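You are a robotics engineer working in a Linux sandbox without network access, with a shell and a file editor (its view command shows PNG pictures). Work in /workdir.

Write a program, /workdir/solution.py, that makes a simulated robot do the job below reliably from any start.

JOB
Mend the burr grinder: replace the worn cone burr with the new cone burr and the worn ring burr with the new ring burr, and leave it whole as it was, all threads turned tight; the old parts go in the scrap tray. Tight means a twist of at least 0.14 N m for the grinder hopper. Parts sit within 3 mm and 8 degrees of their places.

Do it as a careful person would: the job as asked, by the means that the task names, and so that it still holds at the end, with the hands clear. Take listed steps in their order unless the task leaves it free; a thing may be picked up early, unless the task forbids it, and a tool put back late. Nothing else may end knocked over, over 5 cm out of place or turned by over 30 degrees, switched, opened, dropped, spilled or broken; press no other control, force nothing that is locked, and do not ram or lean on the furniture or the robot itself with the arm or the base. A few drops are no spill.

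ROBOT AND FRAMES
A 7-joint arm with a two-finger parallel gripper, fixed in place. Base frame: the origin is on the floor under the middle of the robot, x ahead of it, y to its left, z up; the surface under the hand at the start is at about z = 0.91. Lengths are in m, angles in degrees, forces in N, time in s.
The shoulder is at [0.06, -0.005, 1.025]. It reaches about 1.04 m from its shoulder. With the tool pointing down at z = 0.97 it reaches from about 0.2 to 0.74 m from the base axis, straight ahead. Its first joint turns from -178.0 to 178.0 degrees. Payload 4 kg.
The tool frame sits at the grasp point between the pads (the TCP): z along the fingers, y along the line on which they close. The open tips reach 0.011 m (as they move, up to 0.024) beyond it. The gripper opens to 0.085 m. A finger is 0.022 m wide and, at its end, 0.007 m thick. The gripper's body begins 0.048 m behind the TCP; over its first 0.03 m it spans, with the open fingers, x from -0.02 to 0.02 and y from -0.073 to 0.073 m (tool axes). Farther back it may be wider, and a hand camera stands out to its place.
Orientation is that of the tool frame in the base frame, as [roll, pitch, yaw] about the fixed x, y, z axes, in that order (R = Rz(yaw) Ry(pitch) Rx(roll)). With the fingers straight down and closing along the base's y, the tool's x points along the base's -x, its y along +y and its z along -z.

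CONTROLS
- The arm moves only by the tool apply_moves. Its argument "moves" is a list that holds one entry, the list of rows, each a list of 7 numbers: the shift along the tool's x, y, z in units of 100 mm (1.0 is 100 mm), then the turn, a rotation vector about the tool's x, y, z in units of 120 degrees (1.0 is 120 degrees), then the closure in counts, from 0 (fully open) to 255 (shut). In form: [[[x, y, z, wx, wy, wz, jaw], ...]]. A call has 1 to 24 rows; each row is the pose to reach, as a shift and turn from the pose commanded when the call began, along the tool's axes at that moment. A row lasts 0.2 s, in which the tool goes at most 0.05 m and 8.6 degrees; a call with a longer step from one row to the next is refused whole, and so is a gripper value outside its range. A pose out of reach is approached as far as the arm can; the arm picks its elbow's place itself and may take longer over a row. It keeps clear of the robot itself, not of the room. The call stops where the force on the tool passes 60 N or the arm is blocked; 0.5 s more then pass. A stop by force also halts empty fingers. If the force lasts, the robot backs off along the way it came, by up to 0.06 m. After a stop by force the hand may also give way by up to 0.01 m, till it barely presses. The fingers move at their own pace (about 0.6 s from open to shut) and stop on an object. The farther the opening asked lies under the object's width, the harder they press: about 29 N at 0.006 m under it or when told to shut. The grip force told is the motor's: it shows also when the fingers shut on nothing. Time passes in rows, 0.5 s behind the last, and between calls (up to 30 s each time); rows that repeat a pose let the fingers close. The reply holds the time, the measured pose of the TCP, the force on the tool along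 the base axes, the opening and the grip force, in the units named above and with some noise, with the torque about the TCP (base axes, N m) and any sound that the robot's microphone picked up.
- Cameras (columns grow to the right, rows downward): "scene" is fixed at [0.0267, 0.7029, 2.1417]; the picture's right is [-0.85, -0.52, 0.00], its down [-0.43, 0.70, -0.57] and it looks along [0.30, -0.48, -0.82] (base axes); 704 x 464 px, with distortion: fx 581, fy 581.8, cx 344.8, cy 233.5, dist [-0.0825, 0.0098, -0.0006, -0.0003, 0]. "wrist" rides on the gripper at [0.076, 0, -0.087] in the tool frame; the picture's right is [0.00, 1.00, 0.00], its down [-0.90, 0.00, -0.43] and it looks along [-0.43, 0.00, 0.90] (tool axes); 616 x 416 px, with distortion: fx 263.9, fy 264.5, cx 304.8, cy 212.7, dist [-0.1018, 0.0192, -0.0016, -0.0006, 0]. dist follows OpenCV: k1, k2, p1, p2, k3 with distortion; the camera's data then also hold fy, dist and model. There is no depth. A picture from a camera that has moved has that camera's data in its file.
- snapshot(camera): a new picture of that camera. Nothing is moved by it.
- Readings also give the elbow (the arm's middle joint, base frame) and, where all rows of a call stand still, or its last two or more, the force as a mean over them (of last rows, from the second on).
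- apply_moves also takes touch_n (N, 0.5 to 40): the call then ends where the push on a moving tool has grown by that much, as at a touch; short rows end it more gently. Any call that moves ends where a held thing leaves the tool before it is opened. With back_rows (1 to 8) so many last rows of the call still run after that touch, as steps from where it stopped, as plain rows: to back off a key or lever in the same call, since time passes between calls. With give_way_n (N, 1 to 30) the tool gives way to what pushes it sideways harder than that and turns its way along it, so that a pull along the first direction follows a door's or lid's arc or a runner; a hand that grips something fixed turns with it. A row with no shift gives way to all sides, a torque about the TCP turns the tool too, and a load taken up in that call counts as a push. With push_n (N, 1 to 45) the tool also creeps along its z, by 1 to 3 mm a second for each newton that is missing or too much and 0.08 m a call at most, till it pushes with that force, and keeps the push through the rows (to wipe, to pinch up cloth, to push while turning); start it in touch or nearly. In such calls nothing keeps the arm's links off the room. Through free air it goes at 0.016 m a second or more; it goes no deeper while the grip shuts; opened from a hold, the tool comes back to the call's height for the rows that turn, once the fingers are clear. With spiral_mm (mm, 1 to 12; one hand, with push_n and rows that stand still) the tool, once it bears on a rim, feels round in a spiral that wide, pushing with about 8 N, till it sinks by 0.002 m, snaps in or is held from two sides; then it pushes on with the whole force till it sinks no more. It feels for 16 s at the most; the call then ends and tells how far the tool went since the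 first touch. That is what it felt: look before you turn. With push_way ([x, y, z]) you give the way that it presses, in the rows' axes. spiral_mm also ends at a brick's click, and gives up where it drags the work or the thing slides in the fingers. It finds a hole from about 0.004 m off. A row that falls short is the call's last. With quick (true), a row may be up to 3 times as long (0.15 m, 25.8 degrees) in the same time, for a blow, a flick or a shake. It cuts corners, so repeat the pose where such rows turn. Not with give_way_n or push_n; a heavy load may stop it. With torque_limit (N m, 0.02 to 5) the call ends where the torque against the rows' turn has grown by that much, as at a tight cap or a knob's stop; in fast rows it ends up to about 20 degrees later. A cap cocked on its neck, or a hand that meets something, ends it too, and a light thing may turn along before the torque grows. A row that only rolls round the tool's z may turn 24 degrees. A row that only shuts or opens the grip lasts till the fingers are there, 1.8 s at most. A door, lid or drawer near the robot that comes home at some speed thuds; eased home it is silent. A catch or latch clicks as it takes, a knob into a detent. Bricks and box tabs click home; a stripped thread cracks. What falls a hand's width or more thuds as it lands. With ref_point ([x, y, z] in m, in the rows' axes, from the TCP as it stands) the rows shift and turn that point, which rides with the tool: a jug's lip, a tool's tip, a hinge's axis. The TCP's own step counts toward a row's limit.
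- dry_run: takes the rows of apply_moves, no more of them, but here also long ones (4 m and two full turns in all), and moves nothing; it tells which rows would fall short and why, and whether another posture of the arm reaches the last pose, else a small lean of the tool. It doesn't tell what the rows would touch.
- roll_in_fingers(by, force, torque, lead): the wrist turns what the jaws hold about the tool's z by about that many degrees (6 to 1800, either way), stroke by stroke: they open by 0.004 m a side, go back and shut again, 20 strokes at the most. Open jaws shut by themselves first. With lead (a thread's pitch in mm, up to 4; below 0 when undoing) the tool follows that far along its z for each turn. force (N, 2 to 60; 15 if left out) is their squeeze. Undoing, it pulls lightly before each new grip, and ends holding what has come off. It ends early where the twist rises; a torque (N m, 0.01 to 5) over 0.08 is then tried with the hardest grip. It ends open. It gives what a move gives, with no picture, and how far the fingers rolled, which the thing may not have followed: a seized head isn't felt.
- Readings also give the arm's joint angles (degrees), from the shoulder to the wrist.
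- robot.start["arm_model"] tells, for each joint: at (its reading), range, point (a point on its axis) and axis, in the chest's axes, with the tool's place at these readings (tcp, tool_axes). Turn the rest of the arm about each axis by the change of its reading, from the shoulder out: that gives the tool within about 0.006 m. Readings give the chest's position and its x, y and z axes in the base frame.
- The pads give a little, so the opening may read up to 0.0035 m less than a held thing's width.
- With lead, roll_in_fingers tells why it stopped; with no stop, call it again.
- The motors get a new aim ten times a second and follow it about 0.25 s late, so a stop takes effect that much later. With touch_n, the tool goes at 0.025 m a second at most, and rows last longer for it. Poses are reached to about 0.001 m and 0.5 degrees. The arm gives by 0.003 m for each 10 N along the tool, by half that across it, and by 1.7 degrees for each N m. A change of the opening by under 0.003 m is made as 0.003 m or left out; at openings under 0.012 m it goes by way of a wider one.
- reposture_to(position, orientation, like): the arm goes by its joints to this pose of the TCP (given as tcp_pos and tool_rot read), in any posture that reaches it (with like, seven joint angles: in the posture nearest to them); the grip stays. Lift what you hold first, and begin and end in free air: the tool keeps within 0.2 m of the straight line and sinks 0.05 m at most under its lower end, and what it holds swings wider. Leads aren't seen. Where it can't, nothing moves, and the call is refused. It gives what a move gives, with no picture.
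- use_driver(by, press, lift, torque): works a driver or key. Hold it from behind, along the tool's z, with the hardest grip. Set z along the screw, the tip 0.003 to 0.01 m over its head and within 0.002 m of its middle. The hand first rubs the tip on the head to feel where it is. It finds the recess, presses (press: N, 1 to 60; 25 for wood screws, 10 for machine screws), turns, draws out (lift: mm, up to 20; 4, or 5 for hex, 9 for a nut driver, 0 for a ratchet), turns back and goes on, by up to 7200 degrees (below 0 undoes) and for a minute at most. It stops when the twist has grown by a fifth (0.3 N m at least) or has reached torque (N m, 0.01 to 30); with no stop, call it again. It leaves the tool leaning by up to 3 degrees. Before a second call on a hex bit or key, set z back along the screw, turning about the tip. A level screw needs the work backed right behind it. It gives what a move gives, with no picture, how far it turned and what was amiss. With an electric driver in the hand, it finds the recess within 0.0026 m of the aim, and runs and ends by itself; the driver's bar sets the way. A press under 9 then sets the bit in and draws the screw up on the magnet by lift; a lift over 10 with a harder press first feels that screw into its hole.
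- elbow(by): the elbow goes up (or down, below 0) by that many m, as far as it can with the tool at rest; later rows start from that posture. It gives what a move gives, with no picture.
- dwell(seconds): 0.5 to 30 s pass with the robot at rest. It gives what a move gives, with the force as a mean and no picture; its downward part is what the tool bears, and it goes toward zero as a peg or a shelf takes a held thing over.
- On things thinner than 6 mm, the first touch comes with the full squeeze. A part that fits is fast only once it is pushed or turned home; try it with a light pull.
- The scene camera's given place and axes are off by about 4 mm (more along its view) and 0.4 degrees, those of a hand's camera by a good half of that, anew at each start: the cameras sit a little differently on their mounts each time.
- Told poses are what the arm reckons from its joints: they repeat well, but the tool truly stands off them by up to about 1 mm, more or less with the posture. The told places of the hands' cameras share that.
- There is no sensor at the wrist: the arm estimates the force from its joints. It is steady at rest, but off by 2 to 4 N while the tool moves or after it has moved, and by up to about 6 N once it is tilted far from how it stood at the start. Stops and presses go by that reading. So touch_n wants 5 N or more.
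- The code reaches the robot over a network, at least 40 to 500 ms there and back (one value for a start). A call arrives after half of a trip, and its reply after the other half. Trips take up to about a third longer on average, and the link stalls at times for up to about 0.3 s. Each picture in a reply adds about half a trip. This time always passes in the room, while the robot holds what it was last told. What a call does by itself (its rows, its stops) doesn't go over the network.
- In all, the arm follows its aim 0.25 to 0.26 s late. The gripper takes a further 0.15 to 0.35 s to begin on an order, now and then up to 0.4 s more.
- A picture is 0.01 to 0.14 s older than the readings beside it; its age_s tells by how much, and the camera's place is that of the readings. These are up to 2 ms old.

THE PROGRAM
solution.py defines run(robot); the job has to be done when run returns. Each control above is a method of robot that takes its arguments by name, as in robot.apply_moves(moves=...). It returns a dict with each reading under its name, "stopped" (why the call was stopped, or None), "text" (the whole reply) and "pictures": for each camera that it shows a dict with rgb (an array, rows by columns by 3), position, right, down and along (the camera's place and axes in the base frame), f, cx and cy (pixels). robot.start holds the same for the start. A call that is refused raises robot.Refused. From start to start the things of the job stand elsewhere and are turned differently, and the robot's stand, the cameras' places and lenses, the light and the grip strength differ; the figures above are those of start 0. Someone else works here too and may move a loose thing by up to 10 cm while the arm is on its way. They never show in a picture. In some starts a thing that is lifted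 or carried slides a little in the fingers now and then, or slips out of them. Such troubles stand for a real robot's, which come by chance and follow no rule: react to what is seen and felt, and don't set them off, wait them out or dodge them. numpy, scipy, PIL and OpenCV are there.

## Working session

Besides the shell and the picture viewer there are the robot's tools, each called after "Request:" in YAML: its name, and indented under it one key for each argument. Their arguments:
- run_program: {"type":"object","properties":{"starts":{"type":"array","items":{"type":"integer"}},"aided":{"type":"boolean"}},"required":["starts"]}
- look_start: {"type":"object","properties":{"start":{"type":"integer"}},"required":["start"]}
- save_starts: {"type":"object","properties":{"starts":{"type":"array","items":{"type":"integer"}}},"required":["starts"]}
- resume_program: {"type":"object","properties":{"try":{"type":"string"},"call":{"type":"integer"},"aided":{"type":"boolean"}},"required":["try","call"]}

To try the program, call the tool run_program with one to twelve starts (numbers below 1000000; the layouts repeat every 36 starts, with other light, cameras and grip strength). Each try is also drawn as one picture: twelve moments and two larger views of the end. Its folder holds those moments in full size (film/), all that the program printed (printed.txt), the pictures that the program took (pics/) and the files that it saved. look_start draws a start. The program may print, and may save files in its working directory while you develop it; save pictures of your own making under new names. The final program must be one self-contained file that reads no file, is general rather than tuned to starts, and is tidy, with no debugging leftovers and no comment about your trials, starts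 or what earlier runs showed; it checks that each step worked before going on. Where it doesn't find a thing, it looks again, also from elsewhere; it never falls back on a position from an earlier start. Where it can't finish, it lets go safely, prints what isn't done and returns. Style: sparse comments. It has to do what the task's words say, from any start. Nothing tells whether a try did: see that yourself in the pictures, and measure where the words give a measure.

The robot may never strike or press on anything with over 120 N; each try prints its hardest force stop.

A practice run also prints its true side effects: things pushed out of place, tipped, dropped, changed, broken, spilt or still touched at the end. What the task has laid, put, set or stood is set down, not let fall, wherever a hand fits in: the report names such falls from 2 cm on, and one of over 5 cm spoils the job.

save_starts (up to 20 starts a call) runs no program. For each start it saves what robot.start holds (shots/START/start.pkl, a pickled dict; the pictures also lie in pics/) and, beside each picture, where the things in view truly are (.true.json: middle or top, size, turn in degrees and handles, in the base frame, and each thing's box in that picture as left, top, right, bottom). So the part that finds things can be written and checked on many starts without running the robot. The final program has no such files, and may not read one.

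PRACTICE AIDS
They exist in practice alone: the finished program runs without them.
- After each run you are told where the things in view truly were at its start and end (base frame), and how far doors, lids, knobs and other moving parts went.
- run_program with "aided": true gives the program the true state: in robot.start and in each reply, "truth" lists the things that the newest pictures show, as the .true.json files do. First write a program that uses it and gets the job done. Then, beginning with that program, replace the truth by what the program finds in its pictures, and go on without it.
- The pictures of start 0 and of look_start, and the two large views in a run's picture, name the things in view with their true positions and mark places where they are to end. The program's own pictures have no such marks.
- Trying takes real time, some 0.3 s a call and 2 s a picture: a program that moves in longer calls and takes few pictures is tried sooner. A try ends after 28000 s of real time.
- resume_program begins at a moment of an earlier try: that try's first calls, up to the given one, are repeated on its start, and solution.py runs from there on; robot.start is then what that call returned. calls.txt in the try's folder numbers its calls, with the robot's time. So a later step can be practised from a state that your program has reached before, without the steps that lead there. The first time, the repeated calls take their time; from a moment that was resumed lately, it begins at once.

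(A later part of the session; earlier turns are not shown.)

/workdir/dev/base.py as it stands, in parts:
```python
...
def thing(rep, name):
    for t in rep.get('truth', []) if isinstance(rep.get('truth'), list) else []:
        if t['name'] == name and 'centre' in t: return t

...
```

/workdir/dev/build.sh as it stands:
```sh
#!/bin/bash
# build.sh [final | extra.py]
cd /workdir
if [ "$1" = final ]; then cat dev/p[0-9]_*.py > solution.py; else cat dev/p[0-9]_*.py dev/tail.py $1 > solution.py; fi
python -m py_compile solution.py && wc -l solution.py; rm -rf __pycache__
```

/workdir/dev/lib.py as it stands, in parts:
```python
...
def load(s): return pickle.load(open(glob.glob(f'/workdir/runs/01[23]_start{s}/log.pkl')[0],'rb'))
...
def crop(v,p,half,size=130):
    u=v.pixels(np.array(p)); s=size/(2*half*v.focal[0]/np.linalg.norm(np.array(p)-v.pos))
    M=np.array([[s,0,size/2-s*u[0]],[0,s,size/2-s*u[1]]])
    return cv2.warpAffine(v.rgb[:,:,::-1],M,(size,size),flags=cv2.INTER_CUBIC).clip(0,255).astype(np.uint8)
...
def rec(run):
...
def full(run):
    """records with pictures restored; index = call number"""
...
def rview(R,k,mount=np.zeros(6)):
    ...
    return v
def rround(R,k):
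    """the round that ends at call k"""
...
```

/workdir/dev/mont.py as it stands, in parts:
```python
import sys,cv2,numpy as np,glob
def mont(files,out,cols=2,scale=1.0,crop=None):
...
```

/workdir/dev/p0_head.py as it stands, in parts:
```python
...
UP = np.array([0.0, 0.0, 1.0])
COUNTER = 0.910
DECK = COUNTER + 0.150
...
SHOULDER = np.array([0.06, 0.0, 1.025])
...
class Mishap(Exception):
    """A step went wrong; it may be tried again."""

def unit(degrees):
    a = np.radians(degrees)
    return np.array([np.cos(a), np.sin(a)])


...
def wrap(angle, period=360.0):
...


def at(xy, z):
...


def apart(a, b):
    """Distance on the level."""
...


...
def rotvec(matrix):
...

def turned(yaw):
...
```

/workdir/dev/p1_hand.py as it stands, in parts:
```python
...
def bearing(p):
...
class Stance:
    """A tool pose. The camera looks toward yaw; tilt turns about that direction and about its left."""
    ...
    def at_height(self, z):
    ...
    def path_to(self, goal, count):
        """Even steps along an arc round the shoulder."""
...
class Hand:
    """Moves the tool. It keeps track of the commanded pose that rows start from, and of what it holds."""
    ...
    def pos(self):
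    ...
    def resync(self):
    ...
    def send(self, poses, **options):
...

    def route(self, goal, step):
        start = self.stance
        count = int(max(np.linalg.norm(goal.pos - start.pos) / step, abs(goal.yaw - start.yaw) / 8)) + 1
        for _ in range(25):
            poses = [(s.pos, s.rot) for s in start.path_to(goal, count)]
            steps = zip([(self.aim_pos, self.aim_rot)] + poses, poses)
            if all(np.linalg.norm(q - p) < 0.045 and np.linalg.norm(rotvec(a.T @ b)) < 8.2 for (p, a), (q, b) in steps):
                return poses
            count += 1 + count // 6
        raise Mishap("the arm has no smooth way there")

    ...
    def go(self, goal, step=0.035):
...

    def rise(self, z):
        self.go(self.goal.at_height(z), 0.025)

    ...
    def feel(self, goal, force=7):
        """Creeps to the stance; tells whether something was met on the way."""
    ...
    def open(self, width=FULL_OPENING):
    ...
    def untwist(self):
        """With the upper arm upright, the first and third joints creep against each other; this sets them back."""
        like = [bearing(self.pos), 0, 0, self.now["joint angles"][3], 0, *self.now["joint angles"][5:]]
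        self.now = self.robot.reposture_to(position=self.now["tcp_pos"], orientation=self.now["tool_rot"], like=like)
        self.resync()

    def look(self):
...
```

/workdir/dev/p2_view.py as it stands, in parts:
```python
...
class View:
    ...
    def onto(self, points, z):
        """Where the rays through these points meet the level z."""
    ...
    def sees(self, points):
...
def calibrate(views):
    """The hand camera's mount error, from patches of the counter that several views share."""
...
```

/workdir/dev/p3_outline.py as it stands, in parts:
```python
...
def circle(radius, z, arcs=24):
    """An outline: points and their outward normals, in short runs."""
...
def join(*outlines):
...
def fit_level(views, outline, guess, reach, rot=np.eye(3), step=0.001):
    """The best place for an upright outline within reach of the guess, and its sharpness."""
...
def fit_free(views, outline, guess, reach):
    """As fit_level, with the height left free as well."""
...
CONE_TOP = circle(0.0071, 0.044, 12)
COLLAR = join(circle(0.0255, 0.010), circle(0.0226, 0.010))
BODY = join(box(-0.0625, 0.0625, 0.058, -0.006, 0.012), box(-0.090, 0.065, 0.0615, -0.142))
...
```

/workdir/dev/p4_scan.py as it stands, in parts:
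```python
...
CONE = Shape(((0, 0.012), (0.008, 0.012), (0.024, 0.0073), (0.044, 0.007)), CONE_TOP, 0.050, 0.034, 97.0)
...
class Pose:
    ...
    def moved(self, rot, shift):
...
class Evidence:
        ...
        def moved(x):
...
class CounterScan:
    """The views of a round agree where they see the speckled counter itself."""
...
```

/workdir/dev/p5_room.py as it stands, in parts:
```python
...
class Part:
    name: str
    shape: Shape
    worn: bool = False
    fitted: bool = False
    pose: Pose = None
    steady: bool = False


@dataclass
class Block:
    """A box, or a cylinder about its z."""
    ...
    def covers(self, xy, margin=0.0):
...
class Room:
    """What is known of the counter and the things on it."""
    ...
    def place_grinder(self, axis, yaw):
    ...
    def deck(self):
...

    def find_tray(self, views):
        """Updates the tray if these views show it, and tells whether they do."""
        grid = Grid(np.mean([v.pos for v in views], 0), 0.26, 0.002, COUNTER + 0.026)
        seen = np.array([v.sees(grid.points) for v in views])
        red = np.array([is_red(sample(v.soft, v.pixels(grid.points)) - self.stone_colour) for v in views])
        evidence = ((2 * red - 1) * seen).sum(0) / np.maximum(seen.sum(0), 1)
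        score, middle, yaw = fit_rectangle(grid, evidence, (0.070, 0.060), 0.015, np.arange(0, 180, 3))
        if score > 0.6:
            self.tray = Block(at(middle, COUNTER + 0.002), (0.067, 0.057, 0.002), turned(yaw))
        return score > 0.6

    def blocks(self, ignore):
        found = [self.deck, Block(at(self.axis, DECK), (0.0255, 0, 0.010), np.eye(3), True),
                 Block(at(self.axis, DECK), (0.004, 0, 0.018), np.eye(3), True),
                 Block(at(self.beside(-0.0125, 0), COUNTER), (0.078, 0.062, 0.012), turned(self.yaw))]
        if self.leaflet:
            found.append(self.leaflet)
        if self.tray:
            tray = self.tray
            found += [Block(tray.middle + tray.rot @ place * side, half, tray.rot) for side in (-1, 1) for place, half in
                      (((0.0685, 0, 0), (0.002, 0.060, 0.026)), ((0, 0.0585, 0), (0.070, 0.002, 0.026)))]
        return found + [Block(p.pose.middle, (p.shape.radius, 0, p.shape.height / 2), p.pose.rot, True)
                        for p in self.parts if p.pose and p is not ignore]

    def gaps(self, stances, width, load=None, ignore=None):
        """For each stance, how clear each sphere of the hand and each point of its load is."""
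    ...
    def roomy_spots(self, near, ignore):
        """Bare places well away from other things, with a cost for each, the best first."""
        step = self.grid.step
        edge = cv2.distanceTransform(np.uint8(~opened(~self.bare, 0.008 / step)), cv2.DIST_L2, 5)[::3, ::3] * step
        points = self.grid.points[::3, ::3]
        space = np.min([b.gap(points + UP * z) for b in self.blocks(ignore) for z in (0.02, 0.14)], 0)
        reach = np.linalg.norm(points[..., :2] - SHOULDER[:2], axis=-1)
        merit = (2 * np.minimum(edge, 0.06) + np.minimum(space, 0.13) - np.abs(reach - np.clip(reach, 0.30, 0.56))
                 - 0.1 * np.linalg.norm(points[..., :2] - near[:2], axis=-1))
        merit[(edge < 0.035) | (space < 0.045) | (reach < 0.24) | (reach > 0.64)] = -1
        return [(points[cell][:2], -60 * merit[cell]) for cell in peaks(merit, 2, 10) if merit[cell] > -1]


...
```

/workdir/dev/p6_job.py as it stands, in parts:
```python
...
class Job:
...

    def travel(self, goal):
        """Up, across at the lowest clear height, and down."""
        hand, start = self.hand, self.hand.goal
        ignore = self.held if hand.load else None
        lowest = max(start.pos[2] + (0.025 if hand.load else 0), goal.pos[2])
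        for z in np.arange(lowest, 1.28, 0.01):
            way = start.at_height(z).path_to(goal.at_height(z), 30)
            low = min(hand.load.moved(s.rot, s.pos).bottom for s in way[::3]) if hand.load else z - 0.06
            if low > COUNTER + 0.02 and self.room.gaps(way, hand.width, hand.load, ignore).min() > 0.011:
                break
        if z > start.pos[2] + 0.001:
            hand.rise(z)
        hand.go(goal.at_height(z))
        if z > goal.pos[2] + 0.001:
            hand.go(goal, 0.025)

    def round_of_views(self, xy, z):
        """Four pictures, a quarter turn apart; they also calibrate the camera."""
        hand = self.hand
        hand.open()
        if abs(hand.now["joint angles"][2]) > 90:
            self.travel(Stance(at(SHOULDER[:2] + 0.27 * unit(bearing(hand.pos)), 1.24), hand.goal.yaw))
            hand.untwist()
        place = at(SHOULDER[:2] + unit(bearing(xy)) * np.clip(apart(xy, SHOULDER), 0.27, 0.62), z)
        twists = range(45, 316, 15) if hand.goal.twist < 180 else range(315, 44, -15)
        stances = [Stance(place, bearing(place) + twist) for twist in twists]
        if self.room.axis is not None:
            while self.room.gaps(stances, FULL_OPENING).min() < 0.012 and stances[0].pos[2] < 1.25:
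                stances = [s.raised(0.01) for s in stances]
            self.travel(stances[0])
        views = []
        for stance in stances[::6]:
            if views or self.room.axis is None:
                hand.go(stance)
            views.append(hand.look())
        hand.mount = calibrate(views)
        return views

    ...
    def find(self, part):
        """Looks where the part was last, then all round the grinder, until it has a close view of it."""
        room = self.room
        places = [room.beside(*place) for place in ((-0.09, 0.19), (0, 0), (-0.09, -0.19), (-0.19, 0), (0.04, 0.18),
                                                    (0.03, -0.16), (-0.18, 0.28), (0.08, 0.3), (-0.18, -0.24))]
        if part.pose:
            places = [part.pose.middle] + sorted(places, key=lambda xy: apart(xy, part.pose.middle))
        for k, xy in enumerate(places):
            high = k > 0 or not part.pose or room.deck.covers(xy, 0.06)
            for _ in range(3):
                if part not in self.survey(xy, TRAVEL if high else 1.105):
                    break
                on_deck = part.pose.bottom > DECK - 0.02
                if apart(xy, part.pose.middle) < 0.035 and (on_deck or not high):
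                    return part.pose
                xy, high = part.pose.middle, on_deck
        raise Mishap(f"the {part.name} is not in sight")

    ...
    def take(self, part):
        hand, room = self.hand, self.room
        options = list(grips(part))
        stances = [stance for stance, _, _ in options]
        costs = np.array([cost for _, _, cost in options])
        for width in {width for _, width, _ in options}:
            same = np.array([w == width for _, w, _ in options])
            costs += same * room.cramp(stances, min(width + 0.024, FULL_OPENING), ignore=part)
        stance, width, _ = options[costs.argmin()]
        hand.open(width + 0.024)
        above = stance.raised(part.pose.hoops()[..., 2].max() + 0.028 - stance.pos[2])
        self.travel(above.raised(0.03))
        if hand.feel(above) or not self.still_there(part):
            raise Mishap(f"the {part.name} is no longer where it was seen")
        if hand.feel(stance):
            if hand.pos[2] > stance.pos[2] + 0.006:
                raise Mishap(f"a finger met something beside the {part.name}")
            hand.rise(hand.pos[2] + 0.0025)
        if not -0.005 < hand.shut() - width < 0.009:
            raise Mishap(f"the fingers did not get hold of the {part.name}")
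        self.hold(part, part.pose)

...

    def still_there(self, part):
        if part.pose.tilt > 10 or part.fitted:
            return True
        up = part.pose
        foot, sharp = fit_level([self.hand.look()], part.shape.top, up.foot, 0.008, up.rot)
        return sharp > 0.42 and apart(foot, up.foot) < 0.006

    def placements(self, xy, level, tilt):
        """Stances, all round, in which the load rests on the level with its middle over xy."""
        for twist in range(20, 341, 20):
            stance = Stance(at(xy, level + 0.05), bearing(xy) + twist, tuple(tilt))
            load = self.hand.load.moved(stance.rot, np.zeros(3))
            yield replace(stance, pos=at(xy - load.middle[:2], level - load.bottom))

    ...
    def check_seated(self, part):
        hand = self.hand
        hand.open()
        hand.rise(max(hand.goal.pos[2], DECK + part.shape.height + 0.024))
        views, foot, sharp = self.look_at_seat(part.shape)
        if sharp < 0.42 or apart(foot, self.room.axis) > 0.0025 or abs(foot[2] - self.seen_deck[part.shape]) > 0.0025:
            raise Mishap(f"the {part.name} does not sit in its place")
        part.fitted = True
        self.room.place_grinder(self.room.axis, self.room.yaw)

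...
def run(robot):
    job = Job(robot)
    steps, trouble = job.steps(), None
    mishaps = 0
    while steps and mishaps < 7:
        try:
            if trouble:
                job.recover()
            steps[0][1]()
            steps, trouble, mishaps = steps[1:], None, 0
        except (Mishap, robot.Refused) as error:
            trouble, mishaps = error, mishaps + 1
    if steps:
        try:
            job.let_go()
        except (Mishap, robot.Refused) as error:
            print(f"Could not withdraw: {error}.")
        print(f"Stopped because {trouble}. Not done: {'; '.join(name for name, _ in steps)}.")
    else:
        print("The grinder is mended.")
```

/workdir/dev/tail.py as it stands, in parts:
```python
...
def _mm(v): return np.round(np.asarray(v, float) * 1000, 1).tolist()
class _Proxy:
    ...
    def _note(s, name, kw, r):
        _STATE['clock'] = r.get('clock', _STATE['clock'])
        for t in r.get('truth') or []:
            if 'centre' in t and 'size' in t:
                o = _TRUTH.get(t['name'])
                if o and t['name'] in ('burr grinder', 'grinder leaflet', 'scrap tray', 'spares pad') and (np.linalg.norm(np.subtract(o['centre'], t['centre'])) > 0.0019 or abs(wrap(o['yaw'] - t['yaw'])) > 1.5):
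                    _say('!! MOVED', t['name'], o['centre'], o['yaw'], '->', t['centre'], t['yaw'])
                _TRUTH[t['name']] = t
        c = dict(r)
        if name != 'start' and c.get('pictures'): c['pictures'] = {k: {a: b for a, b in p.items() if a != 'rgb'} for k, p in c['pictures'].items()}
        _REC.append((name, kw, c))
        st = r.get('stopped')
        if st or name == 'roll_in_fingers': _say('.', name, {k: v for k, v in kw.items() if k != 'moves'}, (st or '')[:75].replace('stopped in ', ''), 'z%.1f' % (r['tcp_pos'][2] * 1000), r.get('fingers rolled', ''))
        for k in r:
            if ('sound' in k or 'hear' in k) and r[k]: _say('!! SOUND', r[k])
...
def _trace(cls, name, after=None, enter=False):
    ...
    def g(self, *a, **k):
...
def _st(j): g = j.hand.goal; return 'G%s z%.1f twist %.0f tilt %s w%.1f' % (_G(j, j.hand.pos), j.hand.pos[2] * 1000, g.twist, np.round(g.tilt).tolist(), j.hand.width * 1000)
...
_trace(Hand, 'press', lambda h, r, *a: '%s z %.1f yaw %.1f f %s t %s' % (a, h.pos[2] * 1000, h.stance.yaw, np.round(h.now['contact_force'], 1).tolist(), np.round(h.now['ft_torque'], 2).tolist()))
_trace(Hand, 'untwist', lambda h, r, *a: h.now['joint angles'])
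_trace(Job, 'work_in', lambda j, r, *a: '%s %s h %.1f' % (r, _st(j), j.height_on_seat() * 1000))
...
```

```bash
cd /workdir && cat > /tmp/a.py <<'E'
exec(open('dev/lib.py').read())
d,R,f=rec('016_start4')
for k in (0,1,8,13,15,16,17,55,56):
    n,kw,r=R[k]; print(k,n,r.get('joint angles'),r.get('tcp_pos'),kw if n!='apply_moves' else '')
print(R[17][2]['text'][-300:])
ims=[]
for run,k in (('016_start0',127),('016_start1',177),('016_start3',129)):
    R=full(run); vs=rround(R,k); c=vs[0].truth['new cone burr']['centre']
    ims+=[crop(v,c,0.045,200) for v in vs]
R=full('016_start1'); v=rview(R,137); c=v.truth['new cone burr']['centre']; print(c,v.tcp)
ims+=[crop(v,c,0.045,200)]
print(fit_level([v],CONE.top,np.array(c)-UP*0.022,0.008))
mont(ims,'v/a.png',4,1)
E
python /tmp/a.py; sed -n '/^ 1[123][0-9] /p' runs/016_start1/trace.txt | cut -c1-150;  grep -A3 '^ 13[0-9].*survey' runs/016_start1/trace.txt
```

```text
0 start [-109.6, -36.1, -64.0, 90.1, -33.2, 104.8, -138.9] [0.3698, 0.0446, 1.1292] {}
1 apply_moves [-111.4, -29.0, -67.1, 74.0, -29.6, 114.9, -146.3] [0.37, 0.0441, 1.2102] 
8 snapshot None None {'camera': 'wrist'}
13 apply_moves [-146.6, -12.7, -141.8, 64.0, -8.2, 105.7, 146.6] [0.4346, 0.0644, 1.2099] 
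15 apply_moves [-147.9, -14.3, -140.6, 56.2, -9.8, 112.2, 147.2] [0.4344, 0.0651, 1.2404] 
16 apply_moves [-136.1, 3.6, -144.8, 73.5, 2.1, 109.2, 136.7] [0.3256, 0.0452, 1.2402] 
17 reposture_to [-130.1, 3.8, -139.7, 73.5, 2.5, 109.1, 135.8] [0.3252, 0.0454, 1.24] {'position': [0.3256, 0.0452, 1.2402], 'orientation': [179.8, 0.1, 144.8], 'like': [9.65810883020197, 0, 0, 73.5, 0, 109.2, 136.7]}
55 apply_moves [-80.3, 4.2, -127.9, 73.3, 3.4, 109.0, 34.6] [0.2488, 0.1934, 1.2388] 
56 reposture_to [42.4, -3.7, -2.5, 74.4, -0.3, 109.1, 35.9] [0.2488, 0.1933, 1.2385] {'position': [0.2488, 0.1934, 1.2388], 'orientation': [179.9, -0.2, 81.2], 'like': [45.68955484254208, 0, 0, 73.3, 0, 109.0, 34.6]}
]
contact_force: [0.0, -1.6, 0.1]
ft_torque: [0.21, 0.02, -0.05]
grip_width: 0.0853
finger_force: 0.1
joint angles: [-130.1, 3.8, -139.7, 73.5, 2.5, 109.1, 135.8]
elbow: [0.0323, -0.0069, 1.4451]
chest position: [-0.0001, 0.0002, 1.025]
chest axes: [[1.0, 0.0, 0.0], [0.0, 1.0, 0.0], [0.0, 0.0, 1.0]]
[0.284, 0.224, 0.932] [0.28 0.22 0.98]
(array([0.28, 0.23, 0.91]), np.float64(0.6347548365592957))
 110  261.3     find_tray: False 
 110  261.3     survey: at G[-116.5, 168.9] z1104 
 110  261.3   take new cone burr
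 117  278.4     take: G[-121.7, 170.5] z961.3 twist 118 tilt [0, 0] w13.9 load [5.5, 0.1, 49.5]
 117  278.4   set_aside
 120  284.8     . apply_moves {'touch_n': 6} row 8: the force on the tool changed by as much as was asked; th z959.5 
 120  284.8     lower: True G[-167.6, 222.3] z959.5 twist 180 tilt [-0.0, -9.0] w13.9 miss -0.2
 122  287.5     set_aside: G[-161.4, 227.8] z1014.4 twist 180 tilt [-0.0, -9.0] w30.0
 122  287.5   find new cone burr
 132  305.6     find_tray: False 
 132  305.6     survey: at G[-168.9, 220.8] z1105 
 132  305.6   take new cone burr
 137  320.5     !! Mishap in take: the new cone burr is no longer where it was seen
 137  320.5 recover
 138  323.3 fit_cone
 138  323.3   find new cone burr
 132  305.6     survey: at G[-168.9, 220.8] z1105 
                    new ring burr [481.8, 130.2, 927.3] tilt 0>0 sc 1.73  err [-0.2, -2.8, 1.3] true tilt 8 yaw 124.0
                    hopper [473.6, 281.3, 949.3] tilt 0>0 sc 1.61 steady err [-0.4, -0.7, 0.3] true tilt 0 yaw 64.0
                    new cone burr [283.7, 223.8, 932.5] tilt 0>0 sc 0.66 steady err [-0.3, -0.2, 0.5] true tilt 0 yaw -82.0
```

View /workdir/v/a.png

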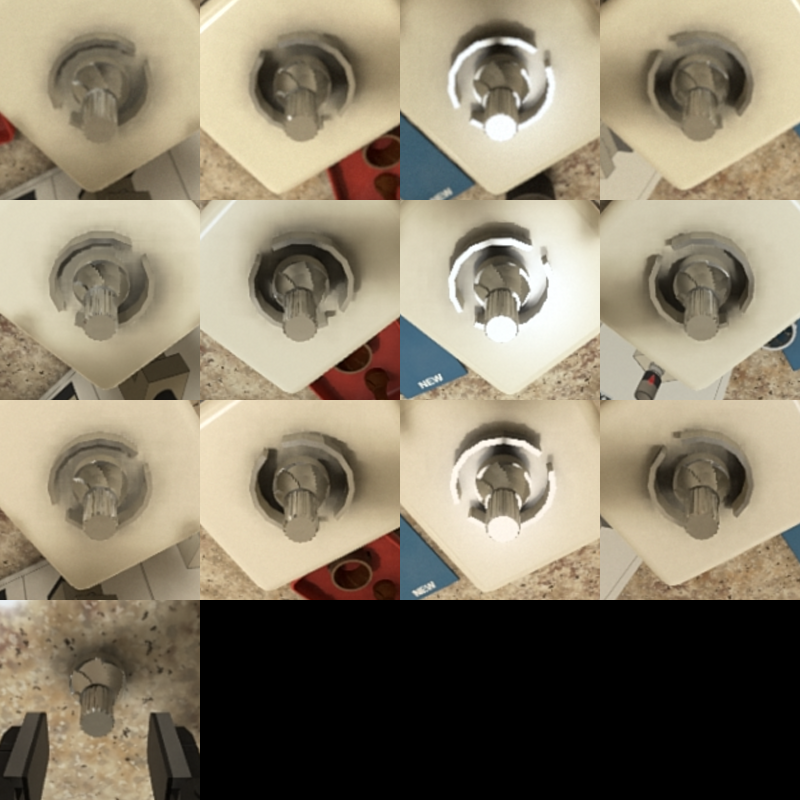

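```bash
cd /workdir && cat > /tmp/a.py <<'E'
exec(open('dev/lib.py').read())
O={'top':CONE_TOP,'two':join(CONE_TOP,circle(0.012,0.008,12)),'two0':join(CONE_TOP,circle(0.012,0.004,12)),'two1':join(CONE_TOP,circle(0.0115,0.008,12))}
rng=np.random.default_rng(0)
for run in ('015','016_start0','016_start1','016_start3'):
    R=full(run); tr=open(rec(run)[0]+'/trace.txt').read().split('\n')
    for k,(n,kw,r) in enumerate(R[:300]):
        if n=='snapshot' and kw['camera']=='wrist' and 0.03<r['hand']['grip_width']<0.045 and r['hand']['finger_force']<5 and r['hand']['tcp_pos'][2]<1.0:
            v=rview(R,k); t=v.truth['new cone burr']; foot=np.array(t['centre'])-UP*0.022
            if t['tilt']>3: continue
            o=[]
            for nm,ol in O.items():
                f,s=fit_level([v],ol,foot,0.008); neg=[fit_level([v],ol,foot+at(unit(a)*0.035,0),0.008)[1] for a in range(0,360,60)]
                o.append('%s d%.1f s%.2f neg %.2f'%(nm,apart(f,foot)*1000,s,max(neg)))
            print(run,k,' | '.join(o))
for run,k in (('016_start0',127),('016_start1',177),('016_start3',129),('015',155)):
    R=full(run); vs=rround(R,k); g=vs[0].truth['burr grinder']; foot=at(np.array(g['centre'][:2])+0.0125*unit(g['yaw']+90),DECK)
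    print(run,' | '.join('%s %s %.2f'%((nm,)+(lambda f,s:((f-foot)*1000,s))(*fit_free(vs,ol,foot,0.006))) for nm,ol in O.items()))
E
python /tmp/a.py
```

```text
015 131 top d2.9 s0.61 neg 0.56 | two d2.7 s0.53 neg 0.42 | two0 d3.3 s0.51 neg 0.43 | two1 d2.9 s0.54 neg 0.42
016_start0 103 top d3.0 s0.65 neg 0.53 | two d2.9 s0.57 neg 0.41 | two0 d2.8 s0.52 neg 0.40 | two1 d3.1 s0.56 neg 0.42
016_start1 137 top d2.7 s0.63 neg 0.52 | two d2.5 s0.56 neg 0.42 | two0 d2.7 s0.50 neg 0.43 | two1 d2.5 s0.54 neg 0.44
016_start1 153 top d2.5 s0.64 neg 0.44 | two d2.4 s0.56 neg 0.38 | two0 d2.7 s0.47 neg 0.39 | two1 d2.6 s0.56 neg 0.38
016_start3 103 top d0.8 s0.63 neg 0.52 | two d0.8 s0.55 neg 0.49 | two0 d0.9 s0.48 neg 0.45 | two1 d0.8 s0.55 neg 0.48
016_start0 top [-0.57 -0.13 -0.46] 0.46 | two [-0.67 -0.16 -0.33] 0.41 | two0 [-0.02 -0.49 -0.17] 0.38 | two1 [-0.54 -0.08 -0.56] 0.40
016_start1 top [ 0.35  0.41 -1.04] 0.48 | two [-0.17  0.29 -0.93] 0.43 | two0 [ 1.34 -0.92 -3.5 ] 0.41 | two1 [-0.61  0.64 -1.14] 0.42
016_start3 top [-0.75 -0.5  -1.26] 0.48 | two [-1.04 -0.45 -0.96] 0.41 | two0 [-1.01 -0.33 -0.91] 0.40 | two1 [-1.54 -0.51 -0.94] 0.42
015 top [-2.95 -0.61 -5.16] 0.39 | two [-4.04  6.06 -4.34] 0.36 | two0 [-3.74  6.34 -4.8 ] 0.37 | two1 [-4.66  5.48 -3.49] 0.36
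```

```bash
cd /workdir && cat > /tmp/a.py <<'E'
exec(open('dev/lib.py').read())
O={'top':CONE_TOP,'two':join(CONE_TOP,circle(0.012,0.008,12))}
for run,k0,k in (('016_start1',132,137),('016_start1',148,153),('016_start0',98,103),('016_start3',98,103),('015',126,131)):
    R=full(run); ks=[i for i in range(k) if R[i][0]=='snapshot'][-4:]; m=calibrate([rview(R,i) for i in ks]); v=rview(R,k,m); t=v.truth['new cone burr']; foot=np.array(t['centre'])-UP*0.022
    print(run,m[:3]*1000,m[3:],[(lambda f,s:((f-foot)*1000,round(s,2)))(*fit_level([v],ol,foot+[-.0003,-.0002,.0005],0.008)) for ol in O.values()])
E
python /tmp/a.py
```

```text
016_start1 [1.39 1.59 0.05] [0.13 0.06 0.04] [(array([6.91, 7.76, 0.5 ]), np.float64(0.61)), (array([-0.01,  0.18,  0.5 ]), np.float64(0.56))]
016_start1 [1.24 1.41 0.4 ] [0.11 0.02 0.06] [(array([0.54, 0.36, 0.5 ]), np.float64(0.64)), (array([0.36, 0.27, 0.5 ]), np.float64(0.56))]
016_start0 [1.77 1.94 0.08] [0.01 0.08 0.05] [(array([ 0.99, -0.2 ,  0.5 ]), np.float64(0.65)), (array([ 0.84, -0.21,  0.5 ]), np.float64(0.57))]
016_start3 [0.09 0.06 0.04] [-0.22  0.18  0.08] [(array([ 0.9 , -0.04,  0.5 ]), np.float64(0.63)), (array([0.64, 0.02, 0.5 ]), np.float64(0.55))]
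015 [ 1.4   1.54 -0.15] [0.13 0.03 0.03] [(array([ 1. , -1.1,  0.5]), np.float64(0.62)), (array([ 0.58, -0.25,  0.5 ]), np.float64(0.54))]
```

```bash
cd /workdir && cat > dev/x1.py <<'E'
def experiment(robot):
    h = Hand(robot); print(h.now['joint angles'], [(j.get('range')) for j in robot.start['arm_model']['joints']] if 'arm_model' in robot.start and 'joints' in robot.start['arm_model'] else '')
    def rp(like):
        try:
            h.now = robot.reposture_to(position=h.now['tcp_pos'], orientation=h.now['tool_rot'], like=like); h.resync(); print(like, h.now['joint angles'], h.now['clock'])
        except robot.Refused as e: print('refused', e)
    j = h.now['joint angles']
    rp([10, -4, 0, j[3], 0, j[5], j[6]])
    rp([-60, 0, -70, j[3], 0, j[5], j[6]])
    rp([10, -4, 0, j[3], 0, j[5], j[6]])
    rp([-150, 4, -160, j[3], 0, j[5], j[6]])
    h.goal = h.stance
    h.go(Stance(at(SHOULDER[:2] + 0.3 * unit(10), 1.24), h.goal.yaw)); j = h.now['joint angles']; print(j)
    rp([10, 0, 0, j[3], 0, j[5], j[6]])
    rp([10, 0, 0, j[3], 0, j[5], j[6]])
E
dev/build.sh dev/x1.py; python -c "
import pickle;d=pickle.load(open('shots/4/start.pkl','rb'));print(str(d['arm_model'])[:900])"
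```

```text
1560 solution.py
{'at': [-109.57, -36.07, -64.04, 90.09, -33.25, 104.82, -138.87], 'range': [[-175.0, 175.0], [-126.0, 126.0], [-175.0, 175.0], [2.0, 145.0], [-175.0, 175.0], [-117.0, 117.0], [-175.0, 175.0]], 'point': [[0.06, 0.0, -0.1284], [0.0549, 0.0018, 0.0], [0.0904, 0.1207, 0.17], [0.1361, 0.2408, 0.3367], [0.2921, 0.1118, 0.3868], [0.3693, 0.0446, 0.414], [0.3696, 0.0448, 0.2465]], 'axis': [[0.0, 0.0, 1.0], [0.9423, -0.3349, 0.0], [-0.1972, -0.5548, -0.8083], [0.6559, 0.5381, -0.5294], [-0.7283, 0.6354, -0.2566], [0.6572, 0.7537, 0.0006], [-0.001, 0.0001, 1.0]], 'slides': [False, False, False, False, False, False, False], 'tcp': [0.3698, 0.0447, 0.1045], 'tool_axes': [[-1.0, -0.0008, -0.001], [-0.0008, 1.0, -0.0001], [0.001, -0.0001, -1.0]]}
```

Request:
resume_program:
  try: "016_start4"
  call: 16

```text
start 4: the program ran to its end; ended at 55 s after 7 calls; force stops 0; side effects: none; picture: runs/017_start4/film.png
truly, at the start (base frame, m): new cone burr middle [0.576, 0.251, 0.932], turned -96.0 degrees; new ring burr middle [0.245, 0.192, 0.923], turned -78.0 degrees; grinder hopper middle [0.45, 0.05, 1.099], turned -90.0 degrees; scrap tray top [0.404, -0.176, 0.914], turned -83.0 degrees; burr grinder middle [0.438, 0.05, 0.994], turned -90.0 degrees; spares pad middle [0.38, 0.25, 0.912], turned -90.0 degrees; scrap tray middle [0.404, -0.176, 0.924], turned -83.0 degrees; grinder leaflet middle [0.66, -0.025, 1.043], turned -85.0 degrees
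truly, at the end (base frame, m): new cone burr middle [0.576, 0.251, 0.932], turned -96.0 degrees; new ring burr middle [0.245, 0.192, 0.923], turned -78.0 degrees; grinder hopper middle [0.45, 0.05, 1.099], turned -90.0 degrees; worn cone burr middle [0.45, 0.05, 1.082], turned -90.0 degrees; scrap tray top [0.404, -0.176, 0.914], turned -83.0 degrees; burr grinder middle [0.438, 0.05, 0.994], turned -90.0 degrees; spares pad middle [0.38, 0.25, 0.912], turned -90.0 degrees; grinder leaflet middle [0.66, -0.025, 1.043], turned -85.0 degrees; scrap tray middle [0.404, -0.176, 0.924], turned -83.0 degrees
[-136.1, 3.6, -144.8, 73.5, 2.1, 109.2, 136.7] 
[10, -4, 0, 73.5, 0, 109.2, 136.7] [-130.7, 3.5, -139.9, 73.3, 2.2, 109.3, 136.3] 34.4
[-60, 0, -70, 73.5, 0, 109.2, 136.7] [-64.7, -6.1, -62.2, 72.8, -5.9, 110.0, 145.4] 38.8
[10, -4, 0, 73.5, 0, 109.2, 136.7] [7.3, -3.7, -1.9, 74.1, -0.3, 109.5, 135.7] 42.9
[-150, 4, -160, 73.5, 0, 109.2, 136.7] [-12.2, -3.3, -19.1, 73.5, -1.5, 109.6, 137.7] 50.5
[-10.3, 1.1, -20.8, 69.7, 0.6, 109.4, 134.7]
[10, 0, 0, 69.7, 0, 109.4, 134.7] [-10.4, 0.9, -20.8, 69.9, 0.5, 109.2, 134.8] 53.2
[10, 0, 0, 69.7, 0, 109.4, 134.7] [-10.4, 0.9, -20.8, 69.8, 0.5, 109.2, 134.8] 55.0
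7 calls
```

```bash
cd /workdir && python - <<'E'
p='dev/p1_hand.py'; s=open(p).read()
a=s.index('    def route('); b=s.index('    def rise(')
s=s[:a]+'''    @staticmethod
    def leg(start, goal, step, first=None):
        """Poses from one stance to the next, close enough together for rows."""
        count = int(max(np.linalg.norm(goal.pos - start.pos) / step, abs(goal.yaw - start.yaw) / 8)) + 1
        for _ in range(25):
            poses = [(s.pos, s.rot) for s in start.path_to(goal, count)]
            steps = zip([first or (start.pos, start.rot)] + poses, poses)
            if all(np.linalg.norm(q - p) < 0.045 and np.linalg.norm(rotvec(a.T @ b)) < 8.2 for (p, a), (q, b) in steps):
                return poses
            count += 1 + count // 6
        raise Mishap("the arm has no smooth way there")

    def move(self, goal, step=0.035, via=(), **options):
        """Goes to the stance; tells why it stopped early, if it did."""
        self.goal, ahead = goal, [*via, goal]
        for _ in range(12):
            legs = [self.leg(self.stance, ahead[0], step, (self.aim_pos, self.aim_rot))]
            legs += [self.leg(a, b, step) for a, b in zip(ahead, ahead[1:])]
            stopped = self.send(sum(legs, [])[:21], **options)
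            ahead = ahead[np.sum(np.cumsum([len(leg) for leg in legs]) <= 21):]
            if stopped or not ahead:
                return stopped
        return "the arm does not get there"

    def go(self, goal, step=0.035, via=()):
        stopped = self.move(goal, step, via)
        if stopped or np.linalg.norm(self.pos - goal.pos) > 0.006:
            raise Mishap(stopped or "the arm fell short")

'''+s[b:]
s=s.replace('''        like = [bearing(self.pos), 0, 0, self.now["joint angles"][3], 0, *self.now["joint angles"][5:]]
''','''        first, _, third, *others = self.now["joint angles"]
        by = float(np.clip(third, -75, 75))
        like = [first - by, 0, third - by, *others]
''')
open(p,'w').write(s)

p='dev/p6_job.py'; s=open(p).read()
a=s.index('    def travel('); b=s.index('    def round_of_views(')
s=s[:a]+'''    def travel(self, goal):
        """Up, across and down; a load is carried no higher than the things on the way make it."""
        hand, start = self.hand, self.hand.goal
        count = int(max(apart(start.pos, goal.pos) / 0.03, abs(goal.yaw - start.yaw) / 7.5)) + 1
        way = [start] + start.path_to(goal, 3 * count)
        lowest = min(start.pos[2] + 0.025, goal.pos[2]) if hand.load else max(start.pos[2], goal.pos[2])
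        heights = np.full(len(way), lowest)
        unclear = np.arange(len(way))
        while len(unclear) and heights.max() < 1.27:
            stances = [way[k].at_height(heights[k]) for k in unclear]
            clear = self.room.gaps(stances, hand.width, hand.load, self.held if hand.load else None).min(1) > 0.011
            if hand.load:
                clear &= [hand.load.moved(s.rot, s.pos).bottom > COUNTER + 0.05 for s in stances]
            unclear = unclear[~clear]
            heights[unclear] += 0.01
        heights[[0, -1]] = np.maximum(heights[[0, -1]], [start.pos[2], goal.pos[2]])
        via = [way[k].at_height(min(heights[:k + 4].max(), heights[max(k - 3, 0):].max())) for k in range(0, len(way), 3)]
        if via[0].pos[2] > start.pos[2] + 0.001:
            hand.go(via[0], 0.025)
        hand.go(via[-1], via=via[1:-1])
        if via[-1].pos[2] > goal.pos[2] + 0.001:
            hand.go(goal, 0.025)

'''+s[b:]
s=s.replace('''        if abs(hand.now["joint angles"][2]) > 90:''','''        if abs(hand.now["joint angles"][0]) > 135:''')
s=s.replace('''        if hand.feel(above) or not self.still_there(part):
            raise''','''        if hand.feel(above) or self.has_gone(part):
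            raise''')
a=s.index('    def still_there('); b=s.index('    def placements(')
s=s[:a]+'''    def has_gone(self, part):
        """One look from close by. A part that was missed here before, and found again, is taken to be there."""
        pose = part.pose
        if pose.tilt > 10 or part.fitted or (part.missed and apart(part.missed.middle, pose.middle) < 0.008):
            return False
        outline = CONE_OUTLINE if part.shape is CONE else part.shape.top
        foot, sharp = fit_level([self.hand.look()], outline, pose.foot, 0.008, pose.rot)
        part.missed = pose if sharp < 0.44 or apart(foot, pose.foot) > 0.005 else None
        return part.missed is not None

'''+s[b:]
s=s.replace("if sharp < 0.42 or apart(foot, self.room.axis) > 0.0025","if sharp < (0.33 if part.shape is CONE else 0.45) or apart(foot, self.room.axis) > 0.0025")
s=s.replace('''        raise Mishap(f"the {part.name} is not in sight")''','''        raise Lost(f"the {part.name} is not in sight")''')
s=s.replace('''            trouble, mishaps = error, mishaps + 1''','''            trouble, mishaps = error, mishaps + (4 if isinstance(error, Lost) else 1)''')
s=s.replace("while steps and mishaps < 7:","while steps and mishaps < 8:")
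open(p,'w').write(s)

p='dev/p0_head.py'; s=open(p).read()
s=s.replace('''def unit(''','''class Lost(Mishap):
    """A whole search has not found a thing."""


def unit(''')
open(p,'w').write(s)
p='dev/p3_outline.py'; s=open(p).read()
s=s.replace("COLLAR =","CONE_OUTLINE = join(CONE_TOP, circle(0.012, 0.008, 12))\nCOLLAR =")
open(p,'w').write(s)
p='dev/p5_room.py'; s=open(p).read()
s=s.replace("    steady: bool = False\n","    steady: bool = False\n    missed: Pose = None\n")
s=s.replace('''        seen = np.array([v.sees(grid.points) for v in views])
        red =''','''        seen = np.array([v.sees(grid.points) & ~self.behind_grinder(v, grid.points) for v in views])
        red =''')
s=s.replace('''    def find_tray(''','''    def behind_grinder(self, view, points):
        return np.any([self.deck.covers(view.onto(points, z), 0.004) for z in np.linspace(COUNTER + 0.03, DECK, 6)], 0)

    def find_tray(''')
s=s.replace('''        if score > 0.6:
            self.tray = Block(at(middle, COUNTER + 0.002), (0.067, 0.057, 0.002), turned(yaw))
        return score > 0.6''','''        tray = Block(at(middle, COUNTER + 0.002), (0.067, 0.057, 0.002), turned(yaw))
        known = self.tray and apart(self.tray.middle, middle) < 0.03
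        if score > (0.8 if known else 0.6):
            self.tray = tray
        return score > 0.6''')
s=s.replace("- 0.1 * np.linalg.norm(points[..., :2] - near[:2], axis=-1))","- 0.25 * np.linalg.norm(points[..., :2] - near[:2], axis=-1))").replace("np.minimum(space, 0.13)","np.minimum(space, 0.11)")
open(p,'w').write(s)
E
cat > /tmp/a.py <<'E'
exec(open('dev/lib.py').read())
_f=fit_rectangle
def fit_rectangle(*a):
    r=_f(*a); global last; last=r; return r
for run in ('016_start4','016_start0','016_start3'):
    R=full(run); tr=open(rec(run)[0]+'/trace.txt').read().split('\n'); room=Room([])
    v=rview(R,[i for i in range(30) if R[i][0]=='snapshot'][3]); 
    tt={t['name']:t for x in R[:40] for t in x[2].get('truth') or [] if 'size' in t}; g=tt['burr grinder']; t=tt['scrap tray']
    room.place_grinder(np.array(g['centre'][:2])+0.0125*unit(g['yaw']+90),g['yaw']+90)
    for l in tr:
        if 'find_tray' in l and int(l[:4])<130:
            k=int(l[:4]); single=R[k-2][0]!='snapshot' or R[k-4][0]!='snapshot'
            vs=[rview(R,k)] if single else rround(R,k)
            if room.stone_colour is None: room.stone_colour=CounterScan(vs).stone_colour
            room.tray=None; ok=room.find_tray(vs); print(run,k,len(vs),'%.2f'%last[0],(last[1]-t['centre'][:2])*1000 if ok else '',wrap(last[2]-t['yaw'],180) if ok else '')
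E
python /tmp/a.py
```

```text
016_start4 26 4 0.90 [ 1.   -0.87] -1.0
016_start4 34 4 0.28  
016_start4 65 4 0.67 [-0.03 23.97] 83.0
016_start4 73 4 0.67 [ 0.03 23.78] 83.0
016_start4 81 4 0.89 [-1.34 -2.48] -1.0
016_start4 89 4 0.31  
016_start4 97 4 0.57  
016_start4 105 4 0.29  
016_start4 117 4 0.91 [ 1.05 -2.67] -1.0
016_start4 125 4 0.88 [ 2.85 -1.09] -1.0
016_start0 19 4 0.95 [ 1.57 -0.6 ] -1.0
016_start0 27 4 0.29  
016_start0 67 1 0.69 [-0.2 -3.3] -1.0
016_start0 73 1 0.86 [ 1.3 -2.7] -1.0
016_start0 83 1 0.73 [-0.   2.9] -1.0
016_start0 89 1 0.83 [1.6 3.1] -1.0
016_start0 98 4 0.29  
016_start3 19 4 0.96 [0.28 0.2 ] 1.0
016_start3 27 4 0.28  
016_start3 67 1 0.67 [-1.2  0.3] 1.0
016_start3 73 1 0.81 [-0.9  0.7] 1.0
016_start3 83 1 0.77 [ 1.5 -0. ] 1.0
016_start3 89 1 0.88 [ 1.6 -1. ] 1.0
016_start3 98 4 0.28  
```

```bash
cd /workdir && python - <<'E'
p='dev/p5_room.py'; s=open(p).read()
s=s.replace(" & ~self.behind_grinder(v, grid.points)","")
a=s.index("    def behind_grinder"); b=s.index("    def find_tray(")
s=s[:a]+s[b:]
a=s.index("        tray = Block(at(middle, COUNTER + 0.002)"); b=s.index("    def blocks(")
s=s[:a]+'''        if score < (0.55 if len(views) == 1 else 0.77):
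            return False
        self.tray = Block(at(middle, COUNTER + 0.002), (0.067, 0.057, 0.002), turned(yaw))
        return True

'''+s[b:]
open(p,'w').write(s)
p='dev/tail.py'; s=open(p).read()
s=s.replace("_trace(Hand, 'untwist'","""_trace(Job, 'travel', lambda j, r, g: _st(j))
_trace(Hand, 'untwist'""")
s=s.replace("""(st or '')[:75].replace('stopped in ', ''), 'z%.1f' % (r['tcp_pos'][2] * 1000),""","""(st or '')[:75].replace('stopped in ', ''), _mm(r['tcp_pos']),""")
open(p,'w').write(s)
E
dev/build.sh; cat > dev/sum.sh <<'E'
#!/bin/bash
for d in /workdir/runs/$1*; do echo "== $(basename $d)"; grep -E "${2:-!!|onto_seat|work_in|look_at_seat}" $d/trace.txt | cut -c1-${3:-150} | sed 's/  */ /g' | head -${4:-30}; done
E
chmod +x dev/sum.sh
```

```text
1568 solution.py
```

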